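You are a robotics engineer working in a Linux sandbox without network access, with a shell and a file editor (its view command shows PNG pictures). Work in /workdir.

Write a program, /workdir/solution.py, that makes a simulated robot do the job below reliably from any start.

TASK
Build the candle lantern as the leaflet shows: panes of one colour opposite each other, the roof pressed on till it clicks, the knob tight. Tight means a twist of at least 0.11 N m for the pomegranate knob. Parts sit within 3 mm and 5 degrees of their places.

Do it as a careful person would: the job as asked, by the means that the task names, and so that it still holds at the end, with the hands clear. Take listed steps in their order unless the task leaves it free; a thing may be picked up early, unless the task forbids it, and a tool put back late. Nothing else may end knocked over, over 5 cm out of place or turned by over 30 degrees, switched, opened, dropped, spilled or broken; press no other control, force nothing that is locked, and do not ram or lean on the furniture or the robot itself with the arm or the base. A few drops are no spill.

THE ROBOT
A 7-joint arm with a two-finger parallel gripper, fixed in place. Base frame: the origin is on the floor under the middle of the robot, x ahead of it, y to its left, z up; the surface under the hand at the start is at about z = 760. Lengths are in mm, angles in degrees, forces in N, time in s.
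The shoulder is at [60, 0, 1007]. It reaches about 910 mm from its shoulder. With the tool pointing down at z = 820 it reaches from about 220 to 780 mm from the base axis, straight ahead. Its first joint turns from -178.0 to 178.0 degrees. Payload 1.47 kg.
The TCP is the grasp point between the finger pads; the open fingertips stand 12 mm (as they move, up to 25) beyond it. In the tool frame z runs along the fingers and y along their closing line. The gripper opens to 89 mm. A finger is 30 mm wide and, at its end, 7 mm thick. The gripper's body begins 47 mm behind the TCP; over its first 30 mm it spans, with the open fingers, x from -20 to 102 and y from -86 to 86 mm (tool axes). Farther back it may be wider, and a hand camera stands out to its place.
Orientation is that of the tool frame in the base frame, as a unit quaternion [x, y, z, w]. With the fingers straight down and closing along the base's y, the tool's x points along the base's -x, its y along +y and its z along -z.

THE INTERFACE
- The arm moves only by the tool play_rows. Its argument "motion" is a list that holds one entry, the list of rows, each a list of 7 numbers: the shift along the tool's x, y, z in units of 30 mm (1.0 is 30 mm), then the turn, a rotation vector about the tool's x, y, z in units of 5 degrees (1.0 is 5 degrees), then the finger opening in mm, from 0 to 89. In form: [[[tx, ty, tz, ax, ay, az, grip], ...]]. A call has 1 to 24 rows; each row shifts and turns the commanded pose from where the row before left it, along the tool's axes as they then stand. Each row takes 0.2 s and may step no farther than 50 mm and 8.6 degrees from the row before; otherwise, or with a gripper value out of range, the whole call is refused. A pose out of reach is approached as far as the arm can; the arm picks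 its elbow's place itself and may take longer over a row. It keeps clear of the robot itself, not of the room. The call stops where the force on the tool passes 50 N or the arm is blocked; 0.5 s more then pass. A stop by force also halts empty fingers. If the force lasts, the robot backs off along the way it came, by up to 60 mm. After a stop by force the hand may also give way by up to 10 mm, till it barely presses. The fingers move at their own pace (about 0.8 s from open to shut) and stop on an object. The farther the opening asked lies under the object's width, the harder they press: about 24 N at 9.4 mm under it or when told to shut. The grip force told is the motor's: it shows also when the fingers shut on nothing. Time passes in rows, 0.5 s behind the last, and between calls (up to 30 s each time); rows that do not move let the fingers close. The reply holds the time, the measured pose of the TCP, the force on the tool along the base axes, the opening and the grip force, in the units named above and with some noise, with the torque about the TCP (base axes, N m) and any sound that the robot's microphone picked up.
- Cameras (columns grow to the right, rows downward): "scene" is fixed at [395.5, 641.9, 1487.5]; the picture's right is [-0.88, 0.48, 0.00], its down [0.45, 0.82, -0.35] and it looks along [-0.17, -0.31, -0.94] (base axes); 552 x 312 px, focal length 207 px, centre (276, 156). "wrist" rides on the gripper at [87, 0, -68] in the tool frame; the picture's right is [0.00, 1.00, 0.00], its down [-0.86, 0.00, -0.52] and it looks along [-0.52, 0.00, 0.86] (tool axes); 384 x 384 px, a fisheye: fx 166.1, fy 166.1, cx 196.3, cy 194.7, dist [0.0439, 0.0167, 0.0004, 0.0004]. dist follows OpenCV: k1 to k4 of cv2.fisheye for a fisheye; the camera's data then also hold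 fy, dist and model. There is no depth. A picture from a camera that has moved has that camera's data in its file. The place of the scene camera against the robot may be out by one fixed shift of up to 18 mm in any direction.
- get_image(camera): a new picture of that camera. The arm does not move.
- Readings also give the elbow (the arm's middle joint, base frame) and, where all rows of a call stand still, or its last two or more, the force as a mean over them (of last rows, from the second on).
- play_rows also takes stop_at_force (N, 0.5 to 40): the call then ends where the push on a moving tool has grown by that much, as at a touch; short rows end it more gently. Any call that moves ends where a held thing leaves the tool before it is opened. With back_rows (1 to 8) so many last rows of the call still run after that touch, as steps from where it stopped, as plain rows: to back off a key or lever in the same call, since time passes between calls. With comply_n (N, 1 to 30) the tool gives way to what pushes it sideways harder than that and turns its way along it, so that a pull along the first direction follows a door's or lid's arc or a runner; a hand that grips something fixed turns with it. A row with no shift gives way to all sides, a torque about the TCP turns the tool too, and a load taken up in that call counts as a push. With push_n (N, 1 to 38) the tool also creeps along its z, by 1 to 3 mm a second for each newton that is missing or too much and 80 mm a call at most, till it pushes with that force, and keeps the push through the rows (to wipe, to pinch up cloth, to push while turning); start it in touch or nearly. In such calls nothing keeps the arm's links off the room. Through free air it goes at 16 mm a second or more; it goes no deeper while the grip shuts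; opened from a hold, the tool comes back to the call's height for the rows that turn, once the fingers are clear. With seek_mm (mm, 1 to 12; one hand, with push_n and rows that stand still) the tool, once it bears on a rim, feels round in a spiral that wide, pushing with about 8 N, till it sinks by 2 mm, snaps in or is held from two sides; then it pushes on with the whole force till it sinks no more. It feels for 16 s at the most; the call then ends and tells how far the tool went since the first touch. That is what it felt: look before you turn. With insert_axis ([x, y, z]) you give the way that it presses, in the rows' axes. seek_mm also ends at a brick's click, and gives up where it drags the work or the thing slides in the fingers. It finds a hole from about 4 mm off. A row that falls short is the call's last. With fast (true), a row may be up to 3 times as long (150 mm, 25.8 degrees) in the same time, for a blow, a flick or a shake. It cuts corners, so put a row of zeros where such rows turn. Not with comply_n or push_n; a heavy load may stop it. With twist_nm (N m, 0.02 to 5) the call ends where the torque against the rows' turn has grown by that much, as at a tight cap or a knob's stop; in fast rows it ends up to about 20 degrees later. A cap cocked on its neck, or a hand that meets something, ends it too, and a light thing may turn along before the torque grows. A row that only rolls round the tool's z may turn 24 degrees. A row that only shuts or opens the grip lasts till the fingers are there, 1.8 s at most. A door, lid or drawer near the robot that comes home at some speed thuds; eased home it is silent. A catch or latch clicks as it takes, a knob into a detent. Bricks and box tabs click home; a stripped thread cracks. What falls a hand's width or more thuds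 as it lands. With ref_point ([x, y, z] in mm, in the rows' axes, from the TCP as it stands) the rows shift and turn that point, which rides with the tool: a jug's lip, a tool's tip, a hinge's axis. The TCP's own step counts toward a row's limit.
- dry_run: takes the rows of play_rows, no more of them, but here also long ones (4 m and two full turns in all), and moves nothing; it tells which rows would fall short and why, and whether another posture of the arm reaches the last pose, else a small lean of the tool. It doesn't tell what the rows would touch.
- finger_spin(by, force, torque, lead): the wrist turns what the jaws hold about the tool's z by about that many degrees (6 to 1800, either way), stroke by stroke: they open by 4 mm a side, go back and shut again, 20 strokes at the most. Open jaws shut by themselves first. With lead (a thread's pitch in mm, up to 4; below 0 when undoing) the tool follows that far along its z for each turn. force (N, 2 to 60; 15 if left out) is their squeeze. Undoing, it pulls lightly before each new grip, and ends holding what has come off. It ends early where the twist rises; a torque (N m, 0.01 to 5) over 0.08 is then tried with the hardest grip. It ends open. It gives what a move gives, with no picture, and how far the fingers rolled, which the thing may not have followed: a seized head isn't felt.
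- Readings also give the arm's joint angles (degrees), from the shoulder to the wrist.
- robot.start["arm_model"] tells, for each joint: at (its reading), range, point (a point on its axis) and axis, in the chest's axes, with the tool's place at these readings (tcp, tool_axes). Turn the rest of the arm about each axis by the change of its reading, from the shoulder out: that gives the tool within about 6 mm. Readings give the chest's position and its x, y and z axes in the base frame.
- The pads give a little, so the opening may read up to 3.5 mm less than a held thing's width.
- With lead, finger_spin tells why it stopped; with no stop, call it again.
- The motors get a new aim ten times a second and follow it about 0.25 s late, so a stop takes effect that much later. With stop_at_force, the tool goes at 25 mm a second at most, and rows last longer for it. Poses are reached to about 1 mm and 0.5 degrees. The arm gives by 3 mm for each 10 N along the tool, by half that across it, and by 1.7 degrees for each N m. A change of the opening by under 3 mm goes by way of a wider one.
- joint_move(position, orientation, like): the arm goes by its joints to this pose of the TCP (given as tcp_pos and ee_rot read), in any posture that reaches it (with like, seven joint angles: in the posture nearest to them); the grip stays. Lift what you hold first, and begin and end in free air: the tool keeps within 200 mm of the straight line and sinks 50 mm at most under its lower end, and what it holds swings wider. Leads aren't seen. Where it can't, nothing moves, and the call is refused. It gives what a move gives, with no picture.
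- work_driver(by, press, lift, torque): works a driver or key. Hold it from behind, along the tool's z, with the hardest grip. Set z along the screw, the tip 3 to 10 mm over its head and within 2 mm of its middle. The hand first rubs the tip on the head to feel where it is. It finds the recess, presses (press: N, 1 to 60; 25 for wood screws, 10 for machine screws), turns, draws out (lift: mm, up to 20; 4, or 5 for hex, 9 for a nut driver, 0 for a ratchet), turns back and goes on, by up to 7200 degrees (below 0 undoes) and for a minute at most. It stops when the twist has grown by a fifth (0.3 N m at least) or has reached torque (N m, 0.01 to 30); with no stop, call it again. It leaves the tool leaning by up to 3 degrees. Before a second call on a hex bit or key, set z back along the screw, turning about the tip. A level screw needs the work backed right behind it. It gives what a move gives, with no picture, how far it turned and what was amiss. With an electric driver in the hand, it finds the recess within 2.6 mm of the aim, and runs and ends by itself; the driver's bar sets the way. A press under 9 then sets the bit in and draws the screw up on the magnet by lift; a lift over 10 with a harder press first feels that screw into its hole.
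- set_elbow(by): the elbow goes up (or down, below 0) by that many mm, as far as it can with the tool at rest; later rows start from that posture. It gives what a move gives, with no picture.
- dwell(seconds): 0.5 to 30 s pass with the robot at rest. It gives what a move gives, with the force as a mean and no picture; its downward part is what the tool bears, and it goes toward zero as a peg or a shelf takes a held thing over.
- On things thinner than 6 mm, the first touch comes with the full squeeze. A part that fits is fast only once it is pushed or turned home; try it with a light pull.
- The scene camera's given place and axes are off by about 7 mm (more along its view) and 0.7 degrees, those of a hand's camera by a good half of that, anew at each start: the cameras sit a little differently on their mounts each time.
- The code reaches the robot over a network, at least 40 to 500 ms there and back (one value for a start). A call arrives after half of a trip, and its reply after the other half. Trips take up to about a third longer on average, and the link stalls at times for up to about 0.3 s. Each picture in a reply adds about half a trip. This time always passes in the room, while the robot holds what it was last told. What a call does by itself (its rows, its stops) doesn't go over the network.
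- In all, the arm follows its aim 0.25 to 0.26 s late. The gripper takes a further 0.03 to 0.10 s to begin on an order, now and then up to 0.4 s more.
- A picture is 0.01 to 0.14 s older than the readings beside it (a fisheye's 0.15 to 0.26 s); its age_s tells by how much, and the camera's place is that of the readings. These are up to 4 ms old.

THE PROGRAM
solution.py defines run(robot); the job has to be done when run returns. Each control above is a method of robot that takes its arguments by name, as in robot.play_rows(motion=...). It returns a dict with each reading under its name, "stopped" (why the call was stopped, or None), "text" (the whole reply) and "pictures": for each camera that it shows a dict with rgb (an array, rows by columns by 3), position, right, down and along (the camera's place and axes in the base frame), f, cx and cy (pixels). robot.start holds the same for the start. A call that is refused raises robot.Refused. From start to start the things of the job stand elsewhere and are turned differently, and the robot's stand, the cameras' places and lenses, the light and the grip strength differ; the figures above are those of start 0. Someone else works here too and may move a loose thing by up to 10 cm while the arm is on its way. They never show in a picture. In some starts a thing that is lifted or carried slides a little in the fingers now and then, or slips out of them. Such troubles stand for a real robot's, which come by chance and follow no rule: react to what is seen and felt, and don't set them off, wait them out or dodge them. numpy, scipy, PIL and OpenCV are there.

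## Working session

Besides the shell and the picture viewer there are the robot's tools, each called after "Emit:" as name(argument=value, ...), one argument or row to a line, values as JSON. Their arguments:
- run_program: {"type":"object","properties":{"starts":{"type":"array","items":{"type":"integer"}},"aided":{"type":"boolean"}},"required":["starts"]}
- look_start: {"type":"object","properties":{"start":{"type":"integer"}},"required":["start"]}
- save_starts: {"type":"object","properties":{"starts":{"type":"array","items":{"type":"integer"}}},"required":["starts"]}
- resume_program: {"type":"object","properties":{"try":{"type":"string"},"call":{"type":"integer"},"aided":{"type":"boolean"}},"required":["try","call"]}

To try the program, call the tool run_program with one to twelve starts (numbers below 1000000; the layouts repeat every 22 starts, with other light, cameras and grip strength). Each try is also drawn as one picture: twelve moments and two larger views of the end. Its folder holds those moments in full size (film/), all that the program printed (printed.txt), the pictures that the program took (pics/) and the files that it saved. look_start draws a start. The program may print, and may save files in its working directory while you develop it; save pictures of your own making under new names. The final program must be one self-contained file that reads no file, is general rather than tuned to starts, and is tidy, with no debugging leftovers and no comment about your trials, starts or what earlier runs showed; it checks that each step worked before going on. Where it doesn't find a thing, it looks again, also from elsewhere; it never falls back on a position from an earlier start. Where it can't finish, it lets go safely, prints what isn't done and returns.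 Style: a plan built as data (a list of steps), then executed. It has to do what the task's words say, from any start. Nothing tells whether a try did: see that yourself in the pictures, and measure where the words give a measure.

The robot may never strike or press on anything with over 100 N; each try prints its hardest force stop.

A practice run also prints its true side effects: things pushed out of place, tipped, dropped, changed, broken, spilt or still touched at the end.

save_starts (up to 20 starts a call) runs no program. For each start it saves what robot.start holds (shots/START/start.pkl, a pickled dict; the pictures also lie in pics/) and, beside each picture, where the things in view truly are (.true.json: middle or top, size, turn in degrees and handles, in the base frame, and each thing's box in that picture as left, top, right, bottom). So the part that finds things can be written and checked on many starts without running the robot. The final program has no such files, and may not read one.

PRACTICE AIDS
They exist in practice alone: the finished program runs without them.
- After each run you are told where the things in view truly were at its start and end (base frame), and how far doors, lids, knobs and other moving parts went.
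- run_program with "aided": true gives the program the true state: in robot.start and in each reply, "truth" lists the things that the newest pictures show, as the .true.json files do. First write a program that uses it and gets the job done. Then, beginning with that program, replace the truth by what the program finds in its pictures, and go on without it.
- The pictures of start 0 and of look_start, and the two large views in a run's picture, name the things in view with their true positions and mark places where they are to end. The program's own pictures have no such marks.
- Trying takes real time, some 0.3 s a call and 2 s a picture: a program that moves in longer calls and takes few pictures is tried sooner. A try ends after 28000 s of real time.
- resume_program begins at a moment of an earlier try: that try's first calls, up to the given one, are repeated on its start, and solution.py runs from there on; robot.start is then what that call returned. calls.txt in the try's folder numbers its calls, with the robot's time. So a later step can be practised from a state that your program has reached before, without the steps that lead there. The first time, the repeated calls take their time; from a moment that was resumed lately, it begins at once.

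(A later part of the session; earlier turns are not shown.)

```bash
            return True
        goals = [self.seat(step) @ turn(z=angle) for angle in step.seat_turns]
        way = None if lies(thing) else self.choose(step, thing, goals, step.grips)
        if way:
            return self.mount(step, *way)
        self.rearrange(step, thing)
        return False

    def carry_out(self, step):
        self.margin = 0
        for _ in range(ATTEMPTS):
            try:
                if self.advance(step) and self.is_in_place(step):
                    self.built.append(step.name)
                    return
            except Missing:
                raise
            except (Trouble, self.robot.Refused) as trouble:
                print(f"{step.name}: {trouble}")
                self.let_go(step)
        raise Trouble(f"the {step.name} could not be fitted")

    def withdraw(self):
        terms = posture(self.arm.aim)
        terms[2] = max(terms[2], TABLE_Z + 300)
        self.travel(within_reach(terms), FULL_OPENING)


def run(robot):
    builder = Builder(robot)
    to_do = list(PLAN)
    try:
        builder.find_frame()
        while to_do:
            builder.carry_out(to_do[0])
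            print(f"{to_do.pop(0).name}: in place")
    except (Trouble, robot.Refused) as trouble:
        print(f"Stopped: {trouble}. Not done: {', '.join(step.name for step in to_do)}.")
    try:
        builder.withdraw()
    except (Trouble, robot.Refused) as trouble:
        print(f"The hand could not be drawn back all the way: {trouble}.")
E
python3 - <<'E'
p='/workdir/dev/wrap.py'; s=open(p).read()
s=s.replace("def _say(*a): print(f'[{_now[0]:.0f}]', *a)","""import builtins
_TXT = []
def _say(*a): _TXT.append(' '.join(map(str, (f'[{_now[0]:.0f}]', *a))))
def print(*a):
    _say(*a)
    if 'in place' not in a[0] or 'knob' in a[0]: builtins.print(f'[{_now[0]:.0f}]', *a)""")
s=s.replace("'real', round(time.time() - t1))","'real', round(time.time() - t1)); open('log.txt', 'w').write('\\n'.join(_TXT) + '\\n')")
s=s.replace("            if n == 'finger_spin': _say('   spin', d['stopped'], d.get('fingers rolled'), d['tcp_pos'], d['gripper_width'], d['wrist_torque'])","            if 'out of reach' in d['text'] and n != 'dry_run': _say('   REACH', d.get('joint angles'), d['tcp_pos'], d['text'][-200:])\n            if n == 'set_elbow': _say('   elbow', _T.get('j'), '->', d['joint angles'], d['stopped'])\n            _T['j'] = d.get('joint angles', _T.get('j'))\n            if 0: pass")
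s=s.replace("_fl = Builder.follow_lantern","""_ip = Builder.is_in_place
def _inplace(b, step):
    r = _ip(b, step); _say(f' #{len(_LOG)-1} in place?', r, _desc(b.things[step.name])); return r
Builder.is_in_place = _inplace
_st = settle
def settle(g, p, o=(), nimble=True):
    r = _st(g, p, o, nimble)
    if not nimble and r[0] > .45: _say(f'   seat {r[0]:.2f}')
    return r
_rf = Builder.refit
def _refit(b, name, p, load):
    r = _rf(b, name, p, load)
    if name == 'rack' and r is not None:
        new = r @ b.things['rack'].pose; tr = [x for x in _T.get('last', []) if x['name'] == 'glass pane board']
        if tr: _say('   rack err', apply(inverse(new), tr[0]['centre'])[:2], f"{wrap(bearing(new[:3,0]) - tr[0]['yaw'], 180):.1f}", 'moved', (inverse(b.things['rack'].pose) @ new)[:2, 3])
    return r
Builder.refit = _refit
_fl = Builder.follow_lantern""")
open(p,'w').write(s)
E
time dev/build.sh; cat > dev/t12.py <<'E'
from tools import *
load(globals())
print(len(ROOF_REGRIPS),len(PANE_REGRIPS),sorted({int(round(tilt(g.pose))) for g in ROOF_REGRIPS}))
class A:
    aim=tool_pose(450,40,950)
    def raise_elbow(s): pass
    def can_follow(s,w): return True
def builder(run,i):
    L,P,cam=runlog(globals(),run)
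    b=Builder.__new__(Builder); b.things,b.boards=things_of(globals(),L[i]); b.built=L[i]['built']; b.margin=0; b.arm=A(); b.camera=cam; b.held=None
    b.take=lambda st,s,g: print('   take',posture(s@g.pose),place(g.pose),round(180-tilt(g.pose)),g.clearance); b.set_down=lambda st,go,g: print('   put',posture(go@g.pose),place(go),round(tilt(go)))
    return b,L,P
if __name__=='__main__':
  for run,i,k in (('020_start15',12,0),('020_start12',27,2),('020_start18',49,3),('020_start8',41,6),('020_start13',48,6)):
    b,L,P=builder(run,i); step=PLAN[k]; t=time.process_time()
    if step.name not in b.things or k==6:
        tr=[x for x in L[i-1]['truth'] if 'knob' in x['name']][0]
        b.things[step.name]=b.matches(step,P[i-1:i+1] if run=='020_start8' else P[46:48],tr['centre'],130)[0][1]
    print(run,b.things[step.name].middle,tilt(b.things[step.name].pose))
    try: b.rearrange(step,b.things[step.name])
    except Trouble as e: print(e)
    print('   cpu',time.process_time()-t)
E
cd dev; python3 t12.py
```

```text
1535 solution.py
267 101 [0, 10, 75, 80, 85, 90, 95, 100, 105, 110, 115, 120, 125, 130, 135, 140, 145, 150, 155, 160, 165, 170, 175, 180]
020_start15 [323.95 281.97 778.75] 90.53066964993005
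   take [386.12  47.25 787.98 -87.38   9.46  -0.43] [ 9.25  0.   28.37] 100 1.5
   put [465.55  19.52 797.29   0.    -0.    -9.47] [525.61 165.07 788.31] 91
   cpu 5.975489766
020_start12 [ 74.73 547.95 766.58] 82.33625833806194
   take [550.53  88.33 776.53 -26.98  -3.29   6.92] [-0.  -9.5 56. ] 90 -4
   put [513.77  20.95 786.08   0.01  -0.21  -7.66] [486.81 163.37 784.14] 98
   cpu 0.8848165580000007
020_start18 [164.61 542.95 788.63] 89.98981502340548
   take [524.92  80.6  804.61 -28.21 -18.28  35.59] [-0.   15.98 83.41] 50 -4
   put [477.36  83.75 850.83 148.56 -26.1   42.65] [121.78 487.15 767.42] 0
   cpu 0.5952632459999982
020_start8 [453.27  39.   775.08] 72.9788926067671
   take [396.14   5.89 788.12  58.97  -6.84  -4.11] [-11.94   0.    26.07] 65 1.5
   put [320.24 -27.14 795.07  -2.74  -3.11  64.93] [ 355.33 -152.04  769.  ] 0
   cpu 8.595220416
020_start13 [443.26 273.4  774.85] 73.13761442044068
   take [470.41  35.72 787.89 101.32  -7.98   1.6 ] [-11.94   0.    26.07] 65 1.5
   put [410.63  13.85 795.29   1.25   1.41  64.98] [470.22 101.41 769.22] 0
   cpu 5.464217284
real	0m1.300s
user	0m1.223s
sys	0m0.153s
```

```bash
cd /workdir && wc -l dev/src/*.py dev/wrap.py && cat dev/src/a_geom.py dev/src/b_vision.py
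```

```text
  239 dev/src/a_geom.py
  317 dev/src/b_vision.py
  150 dev/src/c_arm.py
  107 dev/src/d_plan.py
  624 dev/src/e_job.py
   98 dev/wrap.py
 1535 total
"""Builds the candle lantern: candle, red panes, green panes, roof, knob.

Parts are found by matching their shapes against pictures of the wrist camera,
whose mount is first calibrated on the lantern's frame. Poses are 4x4 matrices
in the base frame; lengths are in mm, angles in degrees, forces in N.
"""
import re
from collections import namedtuple
from functools import cached_property, lru_cache
from itertools import product

import cv2
import numpy as np
from scipy.ndimage import gaussian_filter1d, map_coordinates, maximum_filter
from scipy.spatial import ConvexHull
from scipy.spatial.transform import Rotation


class Trouble(Exception):
    """A step did not go as it should."""


class Missing(Trouble):
    """A thing was not found, wherever it was looked for."""


# ---------------------------------------------------------------- geometry

def shift(x=0.0, y=0.0, z=0.0):
    pose = np.eye(4)
    pose[:3, 3] = x, y, z
    return pose


def turn(x=0.0, y=0.0, z=0.0):
    """The pose that turns by this rotation vector."""
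    pose = np.eye(4)
    pose[:3, :3] = cv2.Rodrigues(np.radians(np.array([x, y, z], float)))[0]
    return pose


def inverse(pose):
    return np.linalg.inv(pose)


def place(pose):
    return pose[:3, 3]


def apply(pose, points):
    return np.asarray(points, float) @ pose[:3, :3].T + place(pose)


def rotation_vector(pose):
    return Rotation.from_matrix(pose[:3, :3]).as_rotvec(degrees=True)


def turned_about(point, vector):
    return shift(*point) @ turn(*vector) @ shift(*-np.asarray(point, float))


def wrap(angle, period=360.0):
    return (angle + period / 2) % period - period / 2


def bearing(vector):
    return np.degrees(np.arctan2(vector[1], vector[0]))


def tilt(pose):
    return np.degrees(np.arccos(np.clip(pose[2, 2], -1, 1)))


def apart(a, b):
    """The level distance between two points."""
    return np.hypot(a[0] - b[0], a[1] - b[1])


def box(x, y, z):
    return np.array(list(product(x, y, z)), float)


def square_stack(*layers):
    """The corners of centred squares, each given as (half side, height)."""
    return np.vstack([box((-h, h), (-h, h), (z,)) for h, z in layers])


def round_stack(*layers):
    """Points on centred circles, each given as (radius, height)."""
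    a = np.radians(np.arange(0, 360, 15))
    return np.vstack([np.c_[r * np.cos(a), r * np.sin(a), np.full(len(a), z)] for r, z in layers])


def four_times(points):
    return [apply(turn(z=a), points) for a in (0, 90, 180, 270)]


# ------------------------------------------------------------------ shapes

class Shape:
    """A rigid body as coloured convex solids."""

    def __init__(self, *solids):
        self.colours = [colour for colour, _ in solids]
        self.solids = [points for _, points in solids]
        self.points = np.vstack(self.solids)
        self.starts = np.cumsum([0] + [len(s) for s in self.solids])
        self.centres = np.array([s.mean(0) for s in self.solids])
        self.faces = [np.unique(ConvexHull(s).equations.round(5), axis=0) for s in self.solids]

    @cached_property
    def skin(self):
        """Points about 5 mm apart all over the surface."""
        clouds = [self.points]
        for solid, faces in zip(self.solids, self.faces):
            grid = box(*[np.linspace(a, b, int((b - a) / 5) + 2) for a, b in zip(solid.min(0), solid.max(0))])
            clouds.append(grid[abs((grid @ faces[:, :3].T + faces[:, 3]).max(1) + 1.5) < 2])
        return np.vstack(clouds)


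class Part(Shape):
    """A shape that is looked for, with z up from the middle of its foot.

    A disc of radius `core` round its middle shows its main colour. `rests` lists the
    ways it can lie: each a slant, with the turns about the vertical that are worth trying.
    `slack` is how far its height and its slant may differ from these."""

    def __init__(self, colour, middle, core, rests, slack, *solids):
        super().__init__(*solids)
        self.colour, self.core, self.rests, self.slack = colour, core, rests, slack
        self.middle = np.array([0.0, 0.0, middle])


class Thing(namedtuple("Thing", "shape pose")):
    """A shape at a pose."""

    @property
    def middle(self):
        return apply(self.pose, self.shape.middle)

    @property
    def points(self):
        return apply(self.pose, self.shape.points)

    @property
    def skin(self):
        return apply(self.pose, self.shape.skin)

    def moved(self, motion):
        return Thing(self.shape, motion @ self.pose)

    def gap(self, points):
        """How near these points come to the thing."""
        local = apply(inverse(self.pose), points).T
        return min((f[:, :3] @ local + f[:, 3:]).max(0).min(initial=np.inf) for f in self.shape.faces)

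    def depths(self, eye, rays):
        """For each solid, how far from the eye these rays enter it."""
        eye, rays = apply(inverse(self.pose), eye), rays @ self.pose[:3, :3]
        for faces in self.shape.faces:
            slope = rays @ faces[:, :3].T + 1e-12
            crossing = -(faces[:, :3] @ eye + faces[:, 3]) / slope
            enter, leave = np.where(slope < 0, crossing, 0).max(-1), np.where(slope > 0, crossing, np.inf).min(-1)
            yield np.where(enter < leave, enter, np.inf)


TABLE_Z = 760.0
SHOULDER = np.array([60.0, 0.0, 1007.0])
NEAREST, FARTHEST = 230.0, 840.0
BOARD_HEIGHT, HOLDER_HEIGHT = 9.0, 18.0
FRAME_FLOOR, RING_TOP, POST_TOP, GROOVE_OFFSET = 14.0, 23.0, 119.0, 47.0
PANE_WIDTH, PANE_THICKNESS, PANE_HEIGHT = 84.0, 3.0, 104.0
CANDLE_WIDTH, CANDLE_HEIGHT = 40.0, 52.0
ROOF_LIP, CHIMNEY_FOOT, CHIMNEY_TOP, STUD_TOP, CHIMNEY_WIDTH = 9.0, 40.0, 59.3, 66.0, 36.0
KNOB_WIDTH, KNOB_WAIST = 30.0, 20.5

ROUND, SQUARE, OBLONG, ANY_WAY = [0], range(0, 90, 15), range(0, 180, 12), range(0, 360, 20)

FRAME = Part(
    "dark", FRAME_FLOOR, 60, [(0, SQUARE)], (1, 0.05),
    ("dark", square_stack((62.7, 6.5), (62.7, 11.7))),
    *[("dark", p) for p in four_times(box((37.9, 51.1), (42.9, 51.1), (11.7, POST_TOP)))],
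    *[("dark", p) for p in four_times(box((42.9, 51.1), (37.9, 51.1), (11.7, POST_TOP)))],
    ("brass", round_stack((25, RING_TOP - 1), (25, RING_TOP))),
    ("dark", round_stack((21.3, RING_TOP), (21.3, RING_TOP + 0.1))))
ROOF = Part(
    "dark", 25, 50, [(0, SQUARE), (129, ANY_WAY)], (5, 4),
    ("dark", square_stack((60.2, 8.7), (60.2, 11.1), (18, CHIMNEY_FOOT))),
    ("dark", square_stack((17.8, CHIMNEY_FOOT), (17.8, CHIMNEY_TOP))),
    ("dark", square_stack((42, 0), (42, ROOF_LIP))),
    ("brass", round_stack((4, CHIMNEY_TOP), (4, STUD_TOP))))
CANDLE = Part(
    "red", CANDLE_HEIGHT / 2, 16, [(0, ROUND), (90, ANY_WAY)], (5, 8),
    ("green", round_stack((20, 0), (20, 11))),
    (None, round_stack((20, 11), (20, 17))),
    ("red", round_stack((20, 17), (20, CANDLE_HEIGHT))))
KNOB = Part(
    "brass", KNOB_WAIST, 12, [(0, ROUND), (73, ANY_WAY)], (5, 1),
    ("brass", round_stack((8, 0), (8, 10))),
    ("brass", round_stack((8, 9.5), (12, 13), (14, 16.5), (15, KNOB_WAIST), (14.4, 24.5), (12.2, 30), (4, 34.4))),
    ("brass", round_stack((4, 34.4), (6, 40))))
GLASS = box((-PANE_WIDTH / 2, PANE_WIDTH / 2), (-PANE_THICKNESS / 2, PANE_THICKNESS / 2), (0, PANE_HEIGHT))
RED_PANE, GREEN_PANE = (
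    Part(colour, PANE_HEIGHT / 2, 35, [(90, OBLONG)], (8, 8), (colour, GLASS)) for colour in ("red", "green"))
PANES = (RED_PANE, GREEN_PANE)
BOARD = Part("blue", 8, 130, [(0, OBLONG)], (1, 0.05), ("blue", box((-100, 100), (-130, 130), (7, BOARD_HEIGHT))))
SLOT_PITCH = 58.0
SLOTS = [shift(0, k * SLOT_PITCH, BOARD_HEIGHT) for k in (-1.5, -0.5, 0.5, 1.5)]
HOLDERS = Part(
    "brass", HOLDER_HEIGHT, 130, [], None,
    *[("brass", apply(slot, box((-50, 50), (-10, 10), (0, HOLDER_HEIGHT)))) for slot in SLOTS])
RACK = Part(
    "blue", 8, 130, [(0, OBLONG)], (1, 0.05), ("blue", BOARD.points),
    *[(None, holder) for holder in HOLDERS.solids], *[(None, apply(slot, GLASS)) for slot in SLOTS])

FULL_OPENING = 89.0


def fingertip(opening):
    """How far the fingertips stand beyond the TCP: they swing on links 55 mm long."""
    return np.sqrt(55 ** 2 - (opening / 2 - 9) ** 2) - 30.5


@lru_cache(None)
def hand(opening, with_wrist=True):
    """The fingers, their links and the palm in the tool frame, and the camera and wrist behind them."""
    tip, inner = fingertip(opening), opening / 2
    boxes = [((-21, 21), (-58, 58), (-75, -46))]
    for outer, z in ((7, (tip - 17, tip)), (13, (tip - 40, tip - 17)),
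                     (22, (tip - 54, tip - 38)), (43, (-75, tip - 54))):
        boxes += [((-15, 15), (inner, inner + outer), z), ((-15, 15), (-inner - outer, -inner), z)]
    if with_wrist:
        boxes += [((-38, 38), (-66, 66), (-100, -73)), ((-46, 46), (-66, 66), (-150, -100)),
                  ((-78, -40), (-34, 34), (-165, -92)), ((72, 110), (-16, 16), (-98, -58)),
                  ((40, 92), (-10, 10), (-135, -88)), ((-54, 54), (-54, 54), (-200, -150)),
                  ((-85, 85), (-85, 85), (-290, -200))]
    else:
        boxes += [((-200, 30), (-200, 200), (-300, -48))]
    return Shape(*[(None, box(*ranges)) for ranges in boxes])


# ------------------------------------------------------------------ vision

def ramp(value, low, high):
    return np.clip((value - low) / (high - low), 0, 1)


def camera_pose(data):
    u, _, v = np.linalg.svd(np.array([data["right"], data["down"], data["along"]], float).T)
    pose = shift(*data["position"])
    pose[:3, :3] = u @ v
    return pose


class Camera:
    """The wrist's fisheye: its lens, its told mount, the correction of that mount,
    and the gain that makes the room's usual colour white."""

    def __init__(self, data, tool):
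        self.focal = np.array([data["f"], data["fy"]], float)
        self.centre = np.array([data["cx"], data["cy"]], float)
        self.distortion = np.array(data["dist"], float)
        self.mount = inverse(tool) @ camera_pose(data)
        self.correction = np.eye(4)
        self.gain = np.ones(3)
        rows, columns = data["rgb"].shape[:2]
        pixels = np.dstack(np.meshgrid(np.arange(columns), np.arange(rows))).astype(float)
        self.pixel_rays = self.rays(pixels).astype(np.float32)
        self.rim = np.linalg.norm(pixels - self.centre, axis=2) > 0.5 * columns

    def learn_mount(self, pictures):
        """Tells the mount from the readings' own offset: the one turns with the tool, the other does not."""
        sums = np.vstack([np.c_[p.reading[:3, :3], np.eye(3)] for p in pictures] + [0.3 * np.eye(6)[3:]])
        offsets = np.concatenate([place(p.told) - place(p.reading) for p in pictures] + [np.zeros(3)])
        turns = [rotation_vector(inverse(p.reading) @ p.told) for p in pictures]
        self.mount = shift(*np.linalg.lstsq(sums, offsets, rcond=None)[0][:3]) @ turn(*np.mean(turns, axis=0))

    def balance(self, pictures):
        colours = np.vstack([p.rgb[p.open > 0] for p in pictures]) + 1.0
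        total = colours.sum(1, keepdims=True)
        self.gain = 1 / (np.median(colours / total, axis=0) * np.median(total))

    def _stretch(self, angle):
        return 1 + np.polyval([*self.distortion[::-1], 0], angle ** 2)

    def pixels(self, points):
        off = np.hypot(points[..., 0], points[..., 1]) + 1e-9
        angle = np.arctan2(off, points[..., 2])
        return points[..., :2] * (angle * self._stretch(angle) / off)[..., None] * self.focal + self.centre

    def rays(self, pixels):
        flat = (pixels - self.centre) / self.focal
        off = np.linalg.norm(flat, axis=-1, keepdims=True) + 1e-9
        angle = off
        for _ in range(12):
            angle = off / self._stretch(angle)
        return np.concatenate([flat * np.sin(angle) / off, np.cos(angle)], axis=-1)

    def blind(self, opening):
        """The pixels that show the hand itself, or nothing."""
        body = Thing(hand(round(opening), with_wrist=False), inverse(self.mount @ self.correction))
        hidden = np.min(list(body.depths(np.zeros(3), self.pixel_rays[::2, ::2])), axis=0) < np.inf
        hidden = cv2.resize(hidden.astype(np.uint8), self.rim.shape[::-1], interpolation=cv2.INTER_NEAREST)
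        return cv2.dilate(hidden | self.rim, np.ones((5, 5), np.uint8)) > 0


class Picture:
    """A wrist picture. For each colour, `match` tells how surely a pixel has it,
    and `signal` is a channel that falls off at the outline of a thing of that colour."""

    def __init__(self, camera, data, reading, opening):
        self.camera, self.reading = camera, reading
        self.told = camera_pose(data)
        self.rgb = data["rgb"]
        self.open = (~camera.blind(opening)).astype(np.float32)

    @cached_property
    def signal(self):
        r, g, b = np.moveaxis((self.rgb * self.camera.gain).astype(np.float32), 2, 0)
        return {"dark": -(r + g + b) / 3, "red": r - 2 * g + b, "green": 2 * g - r - b,
                "brass": g - b, "blue": b - r}

    @cached_property
    def match(self):
        light = -self.signal["dark"]
        magenta, yellow, cool = (self.signal[c] / (3 * light + 0.2) for c in ("red", "brass", "blue"))
        redder = -cool - yellow
        return {
            "dark": ramp(light, 0.9, 0.65) * ramp(cool, 0.02, 0.05) * ramp(abs(magenta), 0.08, 0.04)
            * ramp(cool * light, 0.1, 0.07),
            "red": ramp(magenta, 0.08, 0.18) * ramp(redder, 0.0, 0.05),
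            "green": ramp(-magenta, 0.05, 0.13) * ramp(-redder, 0.04, 0.08),
            "brass": ramp(yellow, 0.04, 0.1) * ramp(redder, -0.07, -0.04),
            "blue": ramp(cool, 0.08, 0.11) * ramp(abs(magenta), 0.08, 0.04)}

    @property
    def tool(self):
        return self.told @ inverse(self.camera.mount)

    @property
    def pose(self):
        return self.told @ self.camera.correction

    def pixels(self, points):
        pose = self.pose
        return self.camera.pixels((points - place(pose)) @ pose[:3, :3])

    def rays(self, pixels):
        return self.camera.rays(pixels) @ self.pose[:3, :3].T

    def sample(self, image, pixels):
        return map_coordinates(image, [pixels[..., 1], pixels[..., 0]], order=1)

    def overlap(self, thing, others=()):
        """How well the colours within and around a thing's silhouette agree with it
        (1 at best), and the weight that this judgement deserves."""
        shape, eye = thing.shape, place(self.told)
        pixels = self.pixels(thing.points)
        low = np.clip(pixels.min(0) - 4, 0, None).astype(int)
        high = np.minimum(pixels.max(0) + 5, self.open.shape[::-1]).astype(int)
        if (high - low < 3).any():
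            return 0.0, 0.0
        layers = []
        for owner in (thing, *others):
            corners = ((self.pixels(owner.points) - low) * 16).astype(np.int32)
            distances = np.linalg.norm(apply(owner.pose, owner.shape.centres) - eye, axis=1)
            for i, colour in enumerate(owner.shape.colours):
                label = 1 + shape.colours.index(colour) if owner is thing else 255
                layers.append((distances[i], label, corners[owner.shape.starts[i]:owner.shape.starts[i + 1]]))
        window = np.s_[low[1]:high[1], low[0]:high[0]]
        seen = self.open[window]
        labels = np.zeros(seen.shape, np.uint8)
        for _, label, corners in sorted(layers, key=lambda layer: -layer[0]):
            cv2.fillConvexPoly(labels, cv2.convexHull(corners), label, shift=4)
        agreement, weight = 0.0, 1e-6
        for colour in set(shape.colours) - {None}:
            inside = (labels == 1 + shape.colours.index(colour)) * seen
            area = inside.sum()
            if area > 0:
                agreement += (inside * self.match[colour][window]).sum() / np.sqrt(area)
                weight += np.sqrt(area)
        own = ((labels > 0) & (labels < 255)).astype(np.uint8)
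        halo = cv2.dilate(own, np.ones((5, 5), np.uint8)) * (labels == 0) * seen
        spill = (halo * self.match[shape.colour][window]).sum() / (halo.sum() + 1)
        return agreement / weight - 0.5 * spill, weight

    def outline(self, thing, others=()):
        """For each solid of a thing, its colour and points along its visible outline: their
        places in the thing's frame, their pixels and their outward directions in the picture."""
        eye = place(self.pose)
        ahead = (thing.middle - eye) / np.linalg.norm(thing.middle - eye)
        across = np.cross(ahead, self.pose[:3, 1])
        axes = np.array([across, np.cross(ahead, across), ahead]).T
        for index, (colour, solid) in enumerate(zip(thing.shape.colours, thing.shape.solids)):
            local = (apply(thing.pose, solid) - eye) @ axes
            if colour is None or local[:, 2].min() < 5:
                continue
            order = cv2.convexHull((local[:, :2] / local[:, 2:]).astype(np.float32), returnPoints=False)[:, 0]
            corners = solid[np.r_[order, order[0]]]
            steps = np.linalg.norm(np.diff(self.pixels(apply(thing.pose, corners)), axis=0), axis=1)
            run = np.r_[0, np.cumsum(steps)]
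            marks = np.arange(1.0, max(run[-1], 2), 2.0)
            points, beside = (np.array([np.interp(m, run, c) for c in corners.T]).T for m in (marks, marks + 0.05))
            pixels = self.pixels(apply(thing.pose, points))
            along = self.pixels(apply(thing.pose, beside)) - pixels
            outward = along[:, ::-1] * (1, -1) / (np.linalg.norm(along, axis=1, keepdims=True) + 1e-12)
            outward *= np.sign(np.sum((pixels - pixels.mean(0)) * outward))
            probes = pixels + outward * np.array([-1.5, 0.4, 1.7, 3.0])[:, None, None]
            keep = (self.sample(self.open, probes) > 0.99).all(0)
            rays, distance = self.rays(probes[1:]), np.linalg.norm(apply(thing.pose, points) - eye, axis=1)
            for owner in (thing, *others):
                for i, depth in enumerate(owner.depths(eye, rays)):
                    if owner is not thing or i != index:
                        keep &= (depth >= (np.inf if owner.shape.colours[i] == colour else distance - 1)).all(0)
            yield colour, points[keep], pixels[keep], outward[keep]

    def edges(self, thing, reach, others=()):
        """Looks up to `reach` pixels to either side of a thing's outline for its true edge.
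        Returns the outline's points and outward directions, the edge's pixels and where one was found."""
        results = [(np.zeros((0, 3)), np.zeros((0, 2)), np.zeros((0, 2)), np.zeros(0, bool))]
        offsets = np.arange(-reach - 1.5, reach + 1.51, 0.25)
        for colour, points, pixels, outward in self.outline(thing, others):
            profile = self.sample(self.signal[colour], pixels[:, None] + outward[:, None] * offsets[:, None])
            fall = -4 * gaussian_filter1d(profile, 2.5, axis=1, order=1, mode="nearest")
            before, here, after = fall[:, 4:-6], fall[:, 5:-5], fall[:, 6:-4]
            merit = here * (here >= before) * (here > after) * np.exp(-0.5 * (offsets[5:-5] / (reach + 0.5)) ** 2)
            best = np.arange(len(points)), merit.argmax(1)
            curve = np.minimum(before[best] - 2 * here[best] + after[best], -1e-6)
            offset = offsets[5:-5][best[1]] + np.clip(0.125 * (before[best] - after[best]) / curve, -0.25, 0.25)
            results.append((points, outward, pixels + outward * offset[:, None], (merit[best] > 0) & (here[best] > 0.04)))
        return [np.concatenate(column) for column in zip(*results)]


def likeness(thing, pictures, others=()):
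    scores, weights = np.array([p.overlap(thing, others) for p in pictures]).T
    return scores @ weights / (weights.sum() + 3)


def nudged(thing, step, axes):
    """The thing shifted along and turned about these axes, round its middle."""
    return thing.moved(shift(*axes @ step[:3]) @ turned_about(thing.middle, axes @ step[3:]))


def climb(thing, pictures, steps, others=(), rounds=3):
    """Moves a thing in ever finer steps for as long as its likeness grows."""
    best = likeness(thing, pictures, others)
    moves = [sign * row for row in np.diag(np.array(steps, float)) if row.any() for sign in (1, -1)]
    for scale in 0.5 ** np.arange(rounds):
        for _ in range(6):
            before = best
            for move in moves:
                trial = nudged(thing, scale * move, np.eye(3))
                score = likeness(trial, pictures, others)
                if score > best + 1e-3:
                    thing, best = trial, score
            if best == before:
                break
    return best, thing


def colour_spots(pictures, colour, height, radius, around, within, count):
    """The places near a point where most of a level disc at this height shows the colour."""
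    cell = max(3.0, radius / 6)
    ticks = np.arange(-within - 2 * radius, within + 2 * radius, cell)
    x, y = np.meshgrid(around[0] + ticks, around[1] + ticks)
    grid = np.dstack([x, y, np.full(x.shape, height)])
    votes, weights = 0.0, 0.02
    for picture in pictures:
        pixels, eye = picture.pixels(grid), place(picture.pose)
        weight = picture.sample(picture.open, pixels) * ((eye[2] - height) / np.linalg.norm(grid - eye, axis=2)) ** 4
        votes, weights = votes + weight * picture.sample(picture.match[colour], pixels), weights + weight
    share, around_it = (cv2.GaussianBlur(votes / weights, (0, 0), k * radius / cell) for k in (0.55, 1.2))
    share -= 0.6 * around_it
    distance = apart((x, y), SHOULDER)
    allowed = (apart((x, y), around) < within) & (distance > NEAREST) & (distance < FARTHEST)
    peaks = np.argwhere((share == maximum_filter(share, int(radius / cell) + 2)) & (share > 0.08) & allowed)
    return [grid[i, j] for i, j in sorted(peaks, key=lambda ij: -share[tuple(ij)])[:count]]


def fit(thing, pictures, spread, others=(), axes=np.eye(3), mount_spread=None):
    """Lays a thing's outline onto the edges in the pictures. `spread` tells how far it may be off,
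    along and about the axes; with `mount_spread` the camera's mount is corrected as well.
    Returns the share of its outline that then lies on an edge, and the thing."""
    camera = pictures[0].camera
    distance = min(np.linalg.norm(thing.middle - place(p.told)) for p in pictures)
    widest = np.clip(1.5 * max(spread[:3]) * camera.focal[0] / distance, 3, 12)
    stiffness = 1 / (np.r_[spread, np.zeros(6) if mount_spread is None else mount_spread, 0.3] + 1e-5) ** 2
    gone = np.zeros(13)
    for reach in np.geomspace(widest, 1.5, 4 if widest < 6 else 6):
        found = [p.edges(thing, reach, others) for p in pictures]
        for _ in range(3):
            rows, misses = [], []
            for picture, (points, outward, pixels, seen) in zip(pictures, found):
                points, eye = apply(thing.pose, points), picture.pose
                model = picture.pixels(points)
                slope = np.array([((picture.pixels(points + d) - model) * outward).sum(1) / 0.01
                                  for d in 0.01 * np.eye(3)]).T
                rows.append(np.hstack([
                    slope @ axes, np.radians(np.cross(points - thing.middle, slope)) @ axes,
                    -slope @ eye[:3, :3], -np.radians(np.cross(points - place(eye), slope)) @ eye[:3, :3],
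                    np.ones((len(points), 1))]))
                misses.append(np.where(seen, ((model - pixels) * outward).sum(1) + gone[12], 1e3))
            jacobian, miss = np.vstack(rows), np.concatenate(misses)
            weighted = jacobian.T * (1 + (4 * miss / reach) ** 2) ** -2 / 0.5 ** 2
            step = -np.linalg.solve(weighted @ jacobian + np.diag(stiffness), weighted @ miss + stiffness * gone)
            gone += step
            thing = nudged(thing, step[:6], axes)
            if mount_spread is not None:
                camera.correction = camera.correction @ shift(*step[6:9]) @ turn(*step[9:12])
    return np.sum(abs(miss) < 0.8) / (len(miss) + 5), thing


def search(shape, pictures, around, within, others=(), count=8):
    """Things of this shape that rest near a point, each with its merit (1 at best), best first."""
    found = []
    for spot in colour_spots(pictures, shape.colour, TABLE_Z + shape.middle[2], shape.core, around, within, count):
        for slant, yaws in shape.rests:
            rest = turn(x=slant) @ shift(*-shape.middle)
            rest = shift(*spot[:2], TABLE_Z + 2 - apply(rest, shape.points)[:, 2].min()) @ rest
            guesses = [Thing(shape, turned_about(spot, (0, 0, yaw)) @ rest) for yaw in yaws]
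            best = np.argmax([likeness(guess, pictures, others) for guess in guesses])
            found += [settle(guesses[i], pictures, others) for i in {best, (best + len(yaws) // 2) % len(yaws)}]
    return sorted(found, key=lambda entry: -entry[0])


def settle(guess, pictures, others=(), nimble=True):
    """Fits a guess by colour (if it may be far off), then by the edges in the clearest pictures.
    Returns its merit, and it."""
    shape, thing = guess.shape, guess
    step, (rise, slant) = (shape.core / 4, shape.slack) if nimble else (2, (3, 2))
    if nimble:
        _, thing = climb(thing, pictures, (step, step, min(rise, 4), 0, 0, 10), others)
        if shape.colour != "dark" and slant > 1:
            _, thing = climb(thing, pictures, (2, 2, 2, slant, slant, 4), others)
    share, thing = fit(thing, clearest(thing, pictures), (step, step, rise, slant, slant, 8), others)
    return (share + likeness(thing, pictures, others)) / 2, thing


def settle_upright(guess, pictures, others):
    """Fits a pane that stands in a slot: it can shift and turn, and sway a little."""
    _, pane = climb(guess, pictures, (4, 4, 0, 0, 0, 3), others)
    share, pane = fit(pane, clearest(pane, pictures), (4, 4, 0.5, 1.5, 0.1, 3), others, axes=pane.pose[:3, :3])
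    return (share + likeness(pane, pictures, others)) / 2, pane


def clearest(thing, pictures):
    return sorted(pictures, key=lambda picture: -picture.overlap(thing)[1])[:2]


def distinct(found):
    """The best of these finds at each place, best first."""
    kept = []
    for merit, thing in sorted(found, key=lambda entry: -entry[0]):
        if all(apart(thing.middle, other.middle) > 30 for _, other in kept):
            kept.append((merit, thing))
    return kept
```

```bash
cd /workdir && cat dev/src/c_arm.py dev/src/d_plan.py
```

```text
# --------------------------------------------------------------------- arm

DOWN = turn(x=180)
FULL_STRETCH, FULL_ROLL = 640.0, 150.0


def stretch(tool):
    """How far the arm has to stretch, from shoulder to wrist, for this pose of the tool."""
    wrist = apply(tool, (0, 0, -247)) - SHOULDER
    along = wrist @ tool[:3, 2]
    return np.hypot(along, np.sqrt(max(wrist @ wrist - along ** 2, 0)) - 76)


def tool_pose(radius, azimuth, height, roll=0.0, lean_aside=0.0, lean_out=0.0):
    """The tool in polar terms round the shoulder. With no roll its camera is on the far side."""
    return (shift(*SHOULDER[:2], height) @ turn(z=azimuth) @ shift(radius)
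            @ turn(lean_aside, -lean_out) @ turn(z=roll) @ DOWN)


def posture(tool):
    """The inverse of tool_pose."""
    azimuth = bearing(place(tool) - SHOULDER)
    local = turn(z=-azimuth) @ tool
    lean = np.array([local[1, 2], local[0, 2]])
    lean *= (180 - tilt(local)) / (np.linalg.norm(lean) + 1e-9)
    roll = bearing((turn(-lean[0], lean[1]) @ local)[:3, 0])
    return np.array([apart(place(tool), SHOULDER), azimuth, tool[2, 3], roll, *lean])


def within_reach(terms):
    """The pose for these polar terms, leaning outward as far as it takes to reach it."""
    terms = np.array(terms, float)
    while stretch(tool_pose(*terms)) > FULL_STRETCH + 2 and terms[5] < 60:
        terms[5] += 1
    return tool_pose(*terms)


def between(start, goal, step, degrees=7.0):
    """Evenly spaced poses on the straight way from one pose to another."""
    way, spin = place(goal) - place(start), rotation_vector(inverse(start) @ goal)
    count = int(max(np.linalg.norm(way) / step, np.linalg.norm(spin) / degrees)) + 1
    return [shift(*share * way) @ start @ turn(*share * spin) for share in np.arange(1, count + 1) / count]


class Arm:
    """Moves the tool to poses in the base frame, and notices when a held thing is lost."""

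    def __init__(self, robot):
        self.robot = robot
        self.bias = np.zeros(3)
        self.held_width = None
        self.clicked = False
        self.note(robot.start)
        self.opening = min(self.width, FULL_OPENING)
        self.aim = self.pose

    @property
    def pose(self):
        return shift(*self.bias) @ self.reading

    @property
    def roll(self):
        return -self.joints[6]

    def note(self, reply):
        self.reading = shift(*reply["tcp_pos"])
        self.reading[:3, :3] = Rotation.from_quat(reply["ee_rot"]).as_matrix()
        self.width, self.joints = reply["gripper_width"], reply["joint angles"]
        self.listen(reply)
        if self.held_width and self.width < self.held_width - min(8, self.held_width / 2):
            self.held_width, self.aim = None, self.pose
            raise Trouble("the part slipped out of the fingers")
        return reply

    def listen(self, reply):
        """Follows the roof's catch by ear: it snaps as it takes, and pops as it lets go."""
        for sound in re.findall("snap|click|pop", str(reply.get("heard"))):
            self.clicked = sound != "pop"
        return reply

    def agree_with(self, picture):
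        """Takes the tool to be where the camera says, so that seeing and moving share one frame."""
        change = place(picture.tool) - place(self.pose)
        self.bias, self.aim = self.bias + change, shift(*change) @ self.aim

    def rows(self, poses):
        steps = [inverse(a) @ b for a, b in zip([self.aim, *poses], poses)]
        return [np.r_[place(step) / 30, rotation_vector(step) / 5, self.opening].tolist() for step in steps]

    def can_follow(self, poses):
        return "fall short" not in self.listen(self.robot.dry_run(motion=[self.rows(poses)]))["text"]

    def play(self, poses, **options):
        """Plays one row for each pose. Returns why the tool was stopped, if it was."""
        for first in range(0, len(poses), 24):
            batch = poses[first:first + 24]
            reply = self.note(self.robot.play_rows(motion=[self.rows(batch)], **options))
            if reply["stopped"] or "push_n" in options or "out of reach" in reply["text"]:
                self.aim = self.pose
                if "out of reach" in reply["text"]:
                    raise Trouble("the arm could not reach that far")
                return reply["stopped"]
            self.aim = batch[-1]
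        return None

    def move(self, *waypoints, step=35.0, rest=0):
        """Moves through free air, and then rests for so many rows."""
        poses = [pose for a, b in zip((self.aim, *waypoints), waypoints) for pose in between(a, b, step)]
        if self.play(poses + [poses[-1]] * rest):
            raise Trouble("the hand met something on its way")
        miss = place(self.pose) - place(self.aim)
        self.aim = shift(*0.5 * miss) @ self.aim @ turn(*0.5 * rotation_vector(inverse(self.aim) @ self.pose))

    def raise_elbow(self):
        """Brings the elbow back up if it has swung to the side."""
        if abs(self.joints[2]) > 30:
            self.note(self.robot.set_elbow(by=300))

    def steady(self, goal, tolerance):
        """Moves to a pose, and corrects until the tool is there."""
        for _ in range(6):
            self.move(goal, step=20, rest=2)
            askew = np.linalg.norm(rotation_vector(inverse(goal) @ self.pose))
            if apart(place(goal), place(self.pose)) < tolerance and askew < 0.6 * tolerance:
                break

    def feel(self, goal, force, step=4.0):
        """Moves slowly toward a pose. Returns whether a touch ended the move."""
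        return bool(self.play(between(self.aim, goal, step, degrees=2), stop_at_force=force))

    def press(self, force, rows=8):
        self.play([self.aim] * rows, push_n=force)

    def open(self, opening):
        self.held_width, self.opening = None, opening
        self.play([self.aim])

    def grip(self, width):
        """Shuts the fingers on something of this width."""
        self.open(0.0)
        if abs(self.width - width) > min(4.5, 0.6 * width):
            raise Trouble(f"the fingers closed to {self.width:.0f} mm instead of {width:.0f} mm")
        self.held_width = self.width

    def screw(self, axis, angle, push, torque):
        """Turns the tool clockwise round an upright axis, pressing down. Returns whether the twist rose."""
        poses = [turned_about(axis, (0, 0, -a)) @ self.aim for a in range(8, angle + 1, 8)]
        return bool(self.play(poses, push_n=push, twist_nm=torque))


# ------------------------------------------------------------------- grips

APPROACH = 45.0
Grip = namedtuple("Grip", "cost pose width opening clearance")


def grip_at(height, depth, width, opening, slant=0.0, aside=0.0, along=0.0, across=0.0, cost=0.0, clearance=1.5):
    """A grip in a part's frame. The fingers close along its y axis, turned by `across`, round the point
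    (`along`, 0, `height`). They slant from its z axis, their tips reach `depth` beyond that point,
    and they stay `clearance` above what the part rests on."""
    pose = shift(along, 0, height) @ turn(z=across) @ turn(y=slant) @ DOWN @ shift(aside, 0, depth - fingertip(width))
    return Grip(cost, pose, width, opening, clearance)


def fitting(part, grips):
    """Those of the grips in which the hand meets the part only with its pads."""
    return [grip for grip in grips if Thing(hand(grip.width + 2), grip.pose).gap(part.skin) > 0.5]


def approach(tool, distance):
    """The tool drawn back from a grip: as nearly upward as the gap between its fingers allows."""
    up = np.array([0, 0, 1]) - tool[2, 1] * tool[:3, 1]
    near = min(distance, APPROACH)
    return shift(z=distance - near) @ shift(*near * up / np.linalg.norm(up)) @ tool


def strain(tool):
    """What it costs the arm to hold the tool so, and to lift it a little."""
    lean = 180 - tilt(tool)
    if lean > 66 or max(stretch(tool), stretch(shift(z=30) @ tool)) > FULL_STRETCH:
        return np.inf
    roll = posture(tool)[3]
    return (roll / 100) ** 2 + (lean / 30) ** 2 if abs(roll) < FULL_ROLL else np.inf


class Room:
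    """The free space between the things on the table, less a margin."""

    def __init__(self, things, boards, margin):
        self.points = np.vstack([np.zeros((0, 3))] + [thing.skin for thing in things])
        self.boards, self.margin = list(boards), margin

    def headroom(self, points):
        """How high the lowest of these points is above the table and the boards."""
        points = points[points[:, 2] < TABLE_Z + 2 * BOARD_HEIGHT]
        over_board = np.zeros(len(points), bool)
        for board in self.boards:
            over_board |= (abs(apply(inverse(board.pose), points)) < BOARD.points.max(0) + (1, 1, 99)).all(1)
        return (points[:, 2] - TABLE_Z - BOARD_HEIGHT * over_board).min(initial=np.inf)

    def crowding(self, tool, grip, opening):
        """What it costs that the hand passes close to things on its way down to this pose."""
        if self.headroom(Thing(hand(grip.width), tool).skin) < grip.clearance:
            return np.inf
        if self.headroom(Thing(hand(opening), tool).skin) < grip.clearance:
            return np.inf
        points, gap = self.points[apart(self.points.T, place(tool)) < 280], np.inf
        for distance in (0, 15, 30, 45, 70, 100, 130):
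            gap = min(gap, Thing(hand(opening), approach(tool, distance)).gap(points) - self.margin)
            if gap < 1:
                return np.inf
        return (max(12 - gap, 0) / 5) ** 2

    def easiest(self, poses, grip, opening, limit):
        """Of a part's poses, the one at which a grip costs least (and under the limit), with that cost."""
        best = None
        for cost, i in sorted((strain(pose @ grip.pose), i) for i, pose in enumerate(poses)):
            if cost >= limit:
                break
            cost += self.crowding(poses[i] @ grip.pose, grip, opening)
            if cost < limit:
                limit, best = cost, poses[i]
        return (np.inf if best is None else limit), best

    def transfers(self, sources, goals, grips):
        """Ways to take a part from one of its poses to one of the goals, as (source, grip, goal), best first."""
        ways, limit = [], 30.0
        for grip in sorted(grips, key=lambda g: g.cost):
            taking, source = self.easiest(sources, grip, grip.opening, limit - grip.cost)
            if source is not None:
                leaving, goal = self.easiest(goals, grip, parting(grip), limit - grip.cost - taking)
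                if goal is not None:
                    ways.append((grip.cost + taking + leaving, source, grip, goal))
                    limit = min(limit, ways[-1][0] + 1)
        return [way[1:] for way in sorted(ways, key=lambda way: way[0])]


def parting(grip):
    """The opening that lets a part go."""
    return min(grip.width + 12, FULL_OPENING)


def alike(thing, turns):
    """The poses in which a part would look the same. A round one that lies starts with its y axis level."""
    pose = thing.pose
    if len(turns) > 4 and lies(thing):
        pose = pose @ turn(z=bearing(pose[2, :2]))
    poses = [pose @ turn(z=angle) for angle in turns]
    if thing.shape in PANES and lies(thing):
        poses += [pose @ shift(z=PANE_HEIGHT) @ turn(x=180) for pose in poses]
    return poses


def lies(thing):
    return tilt(thing.pose) > 30
```

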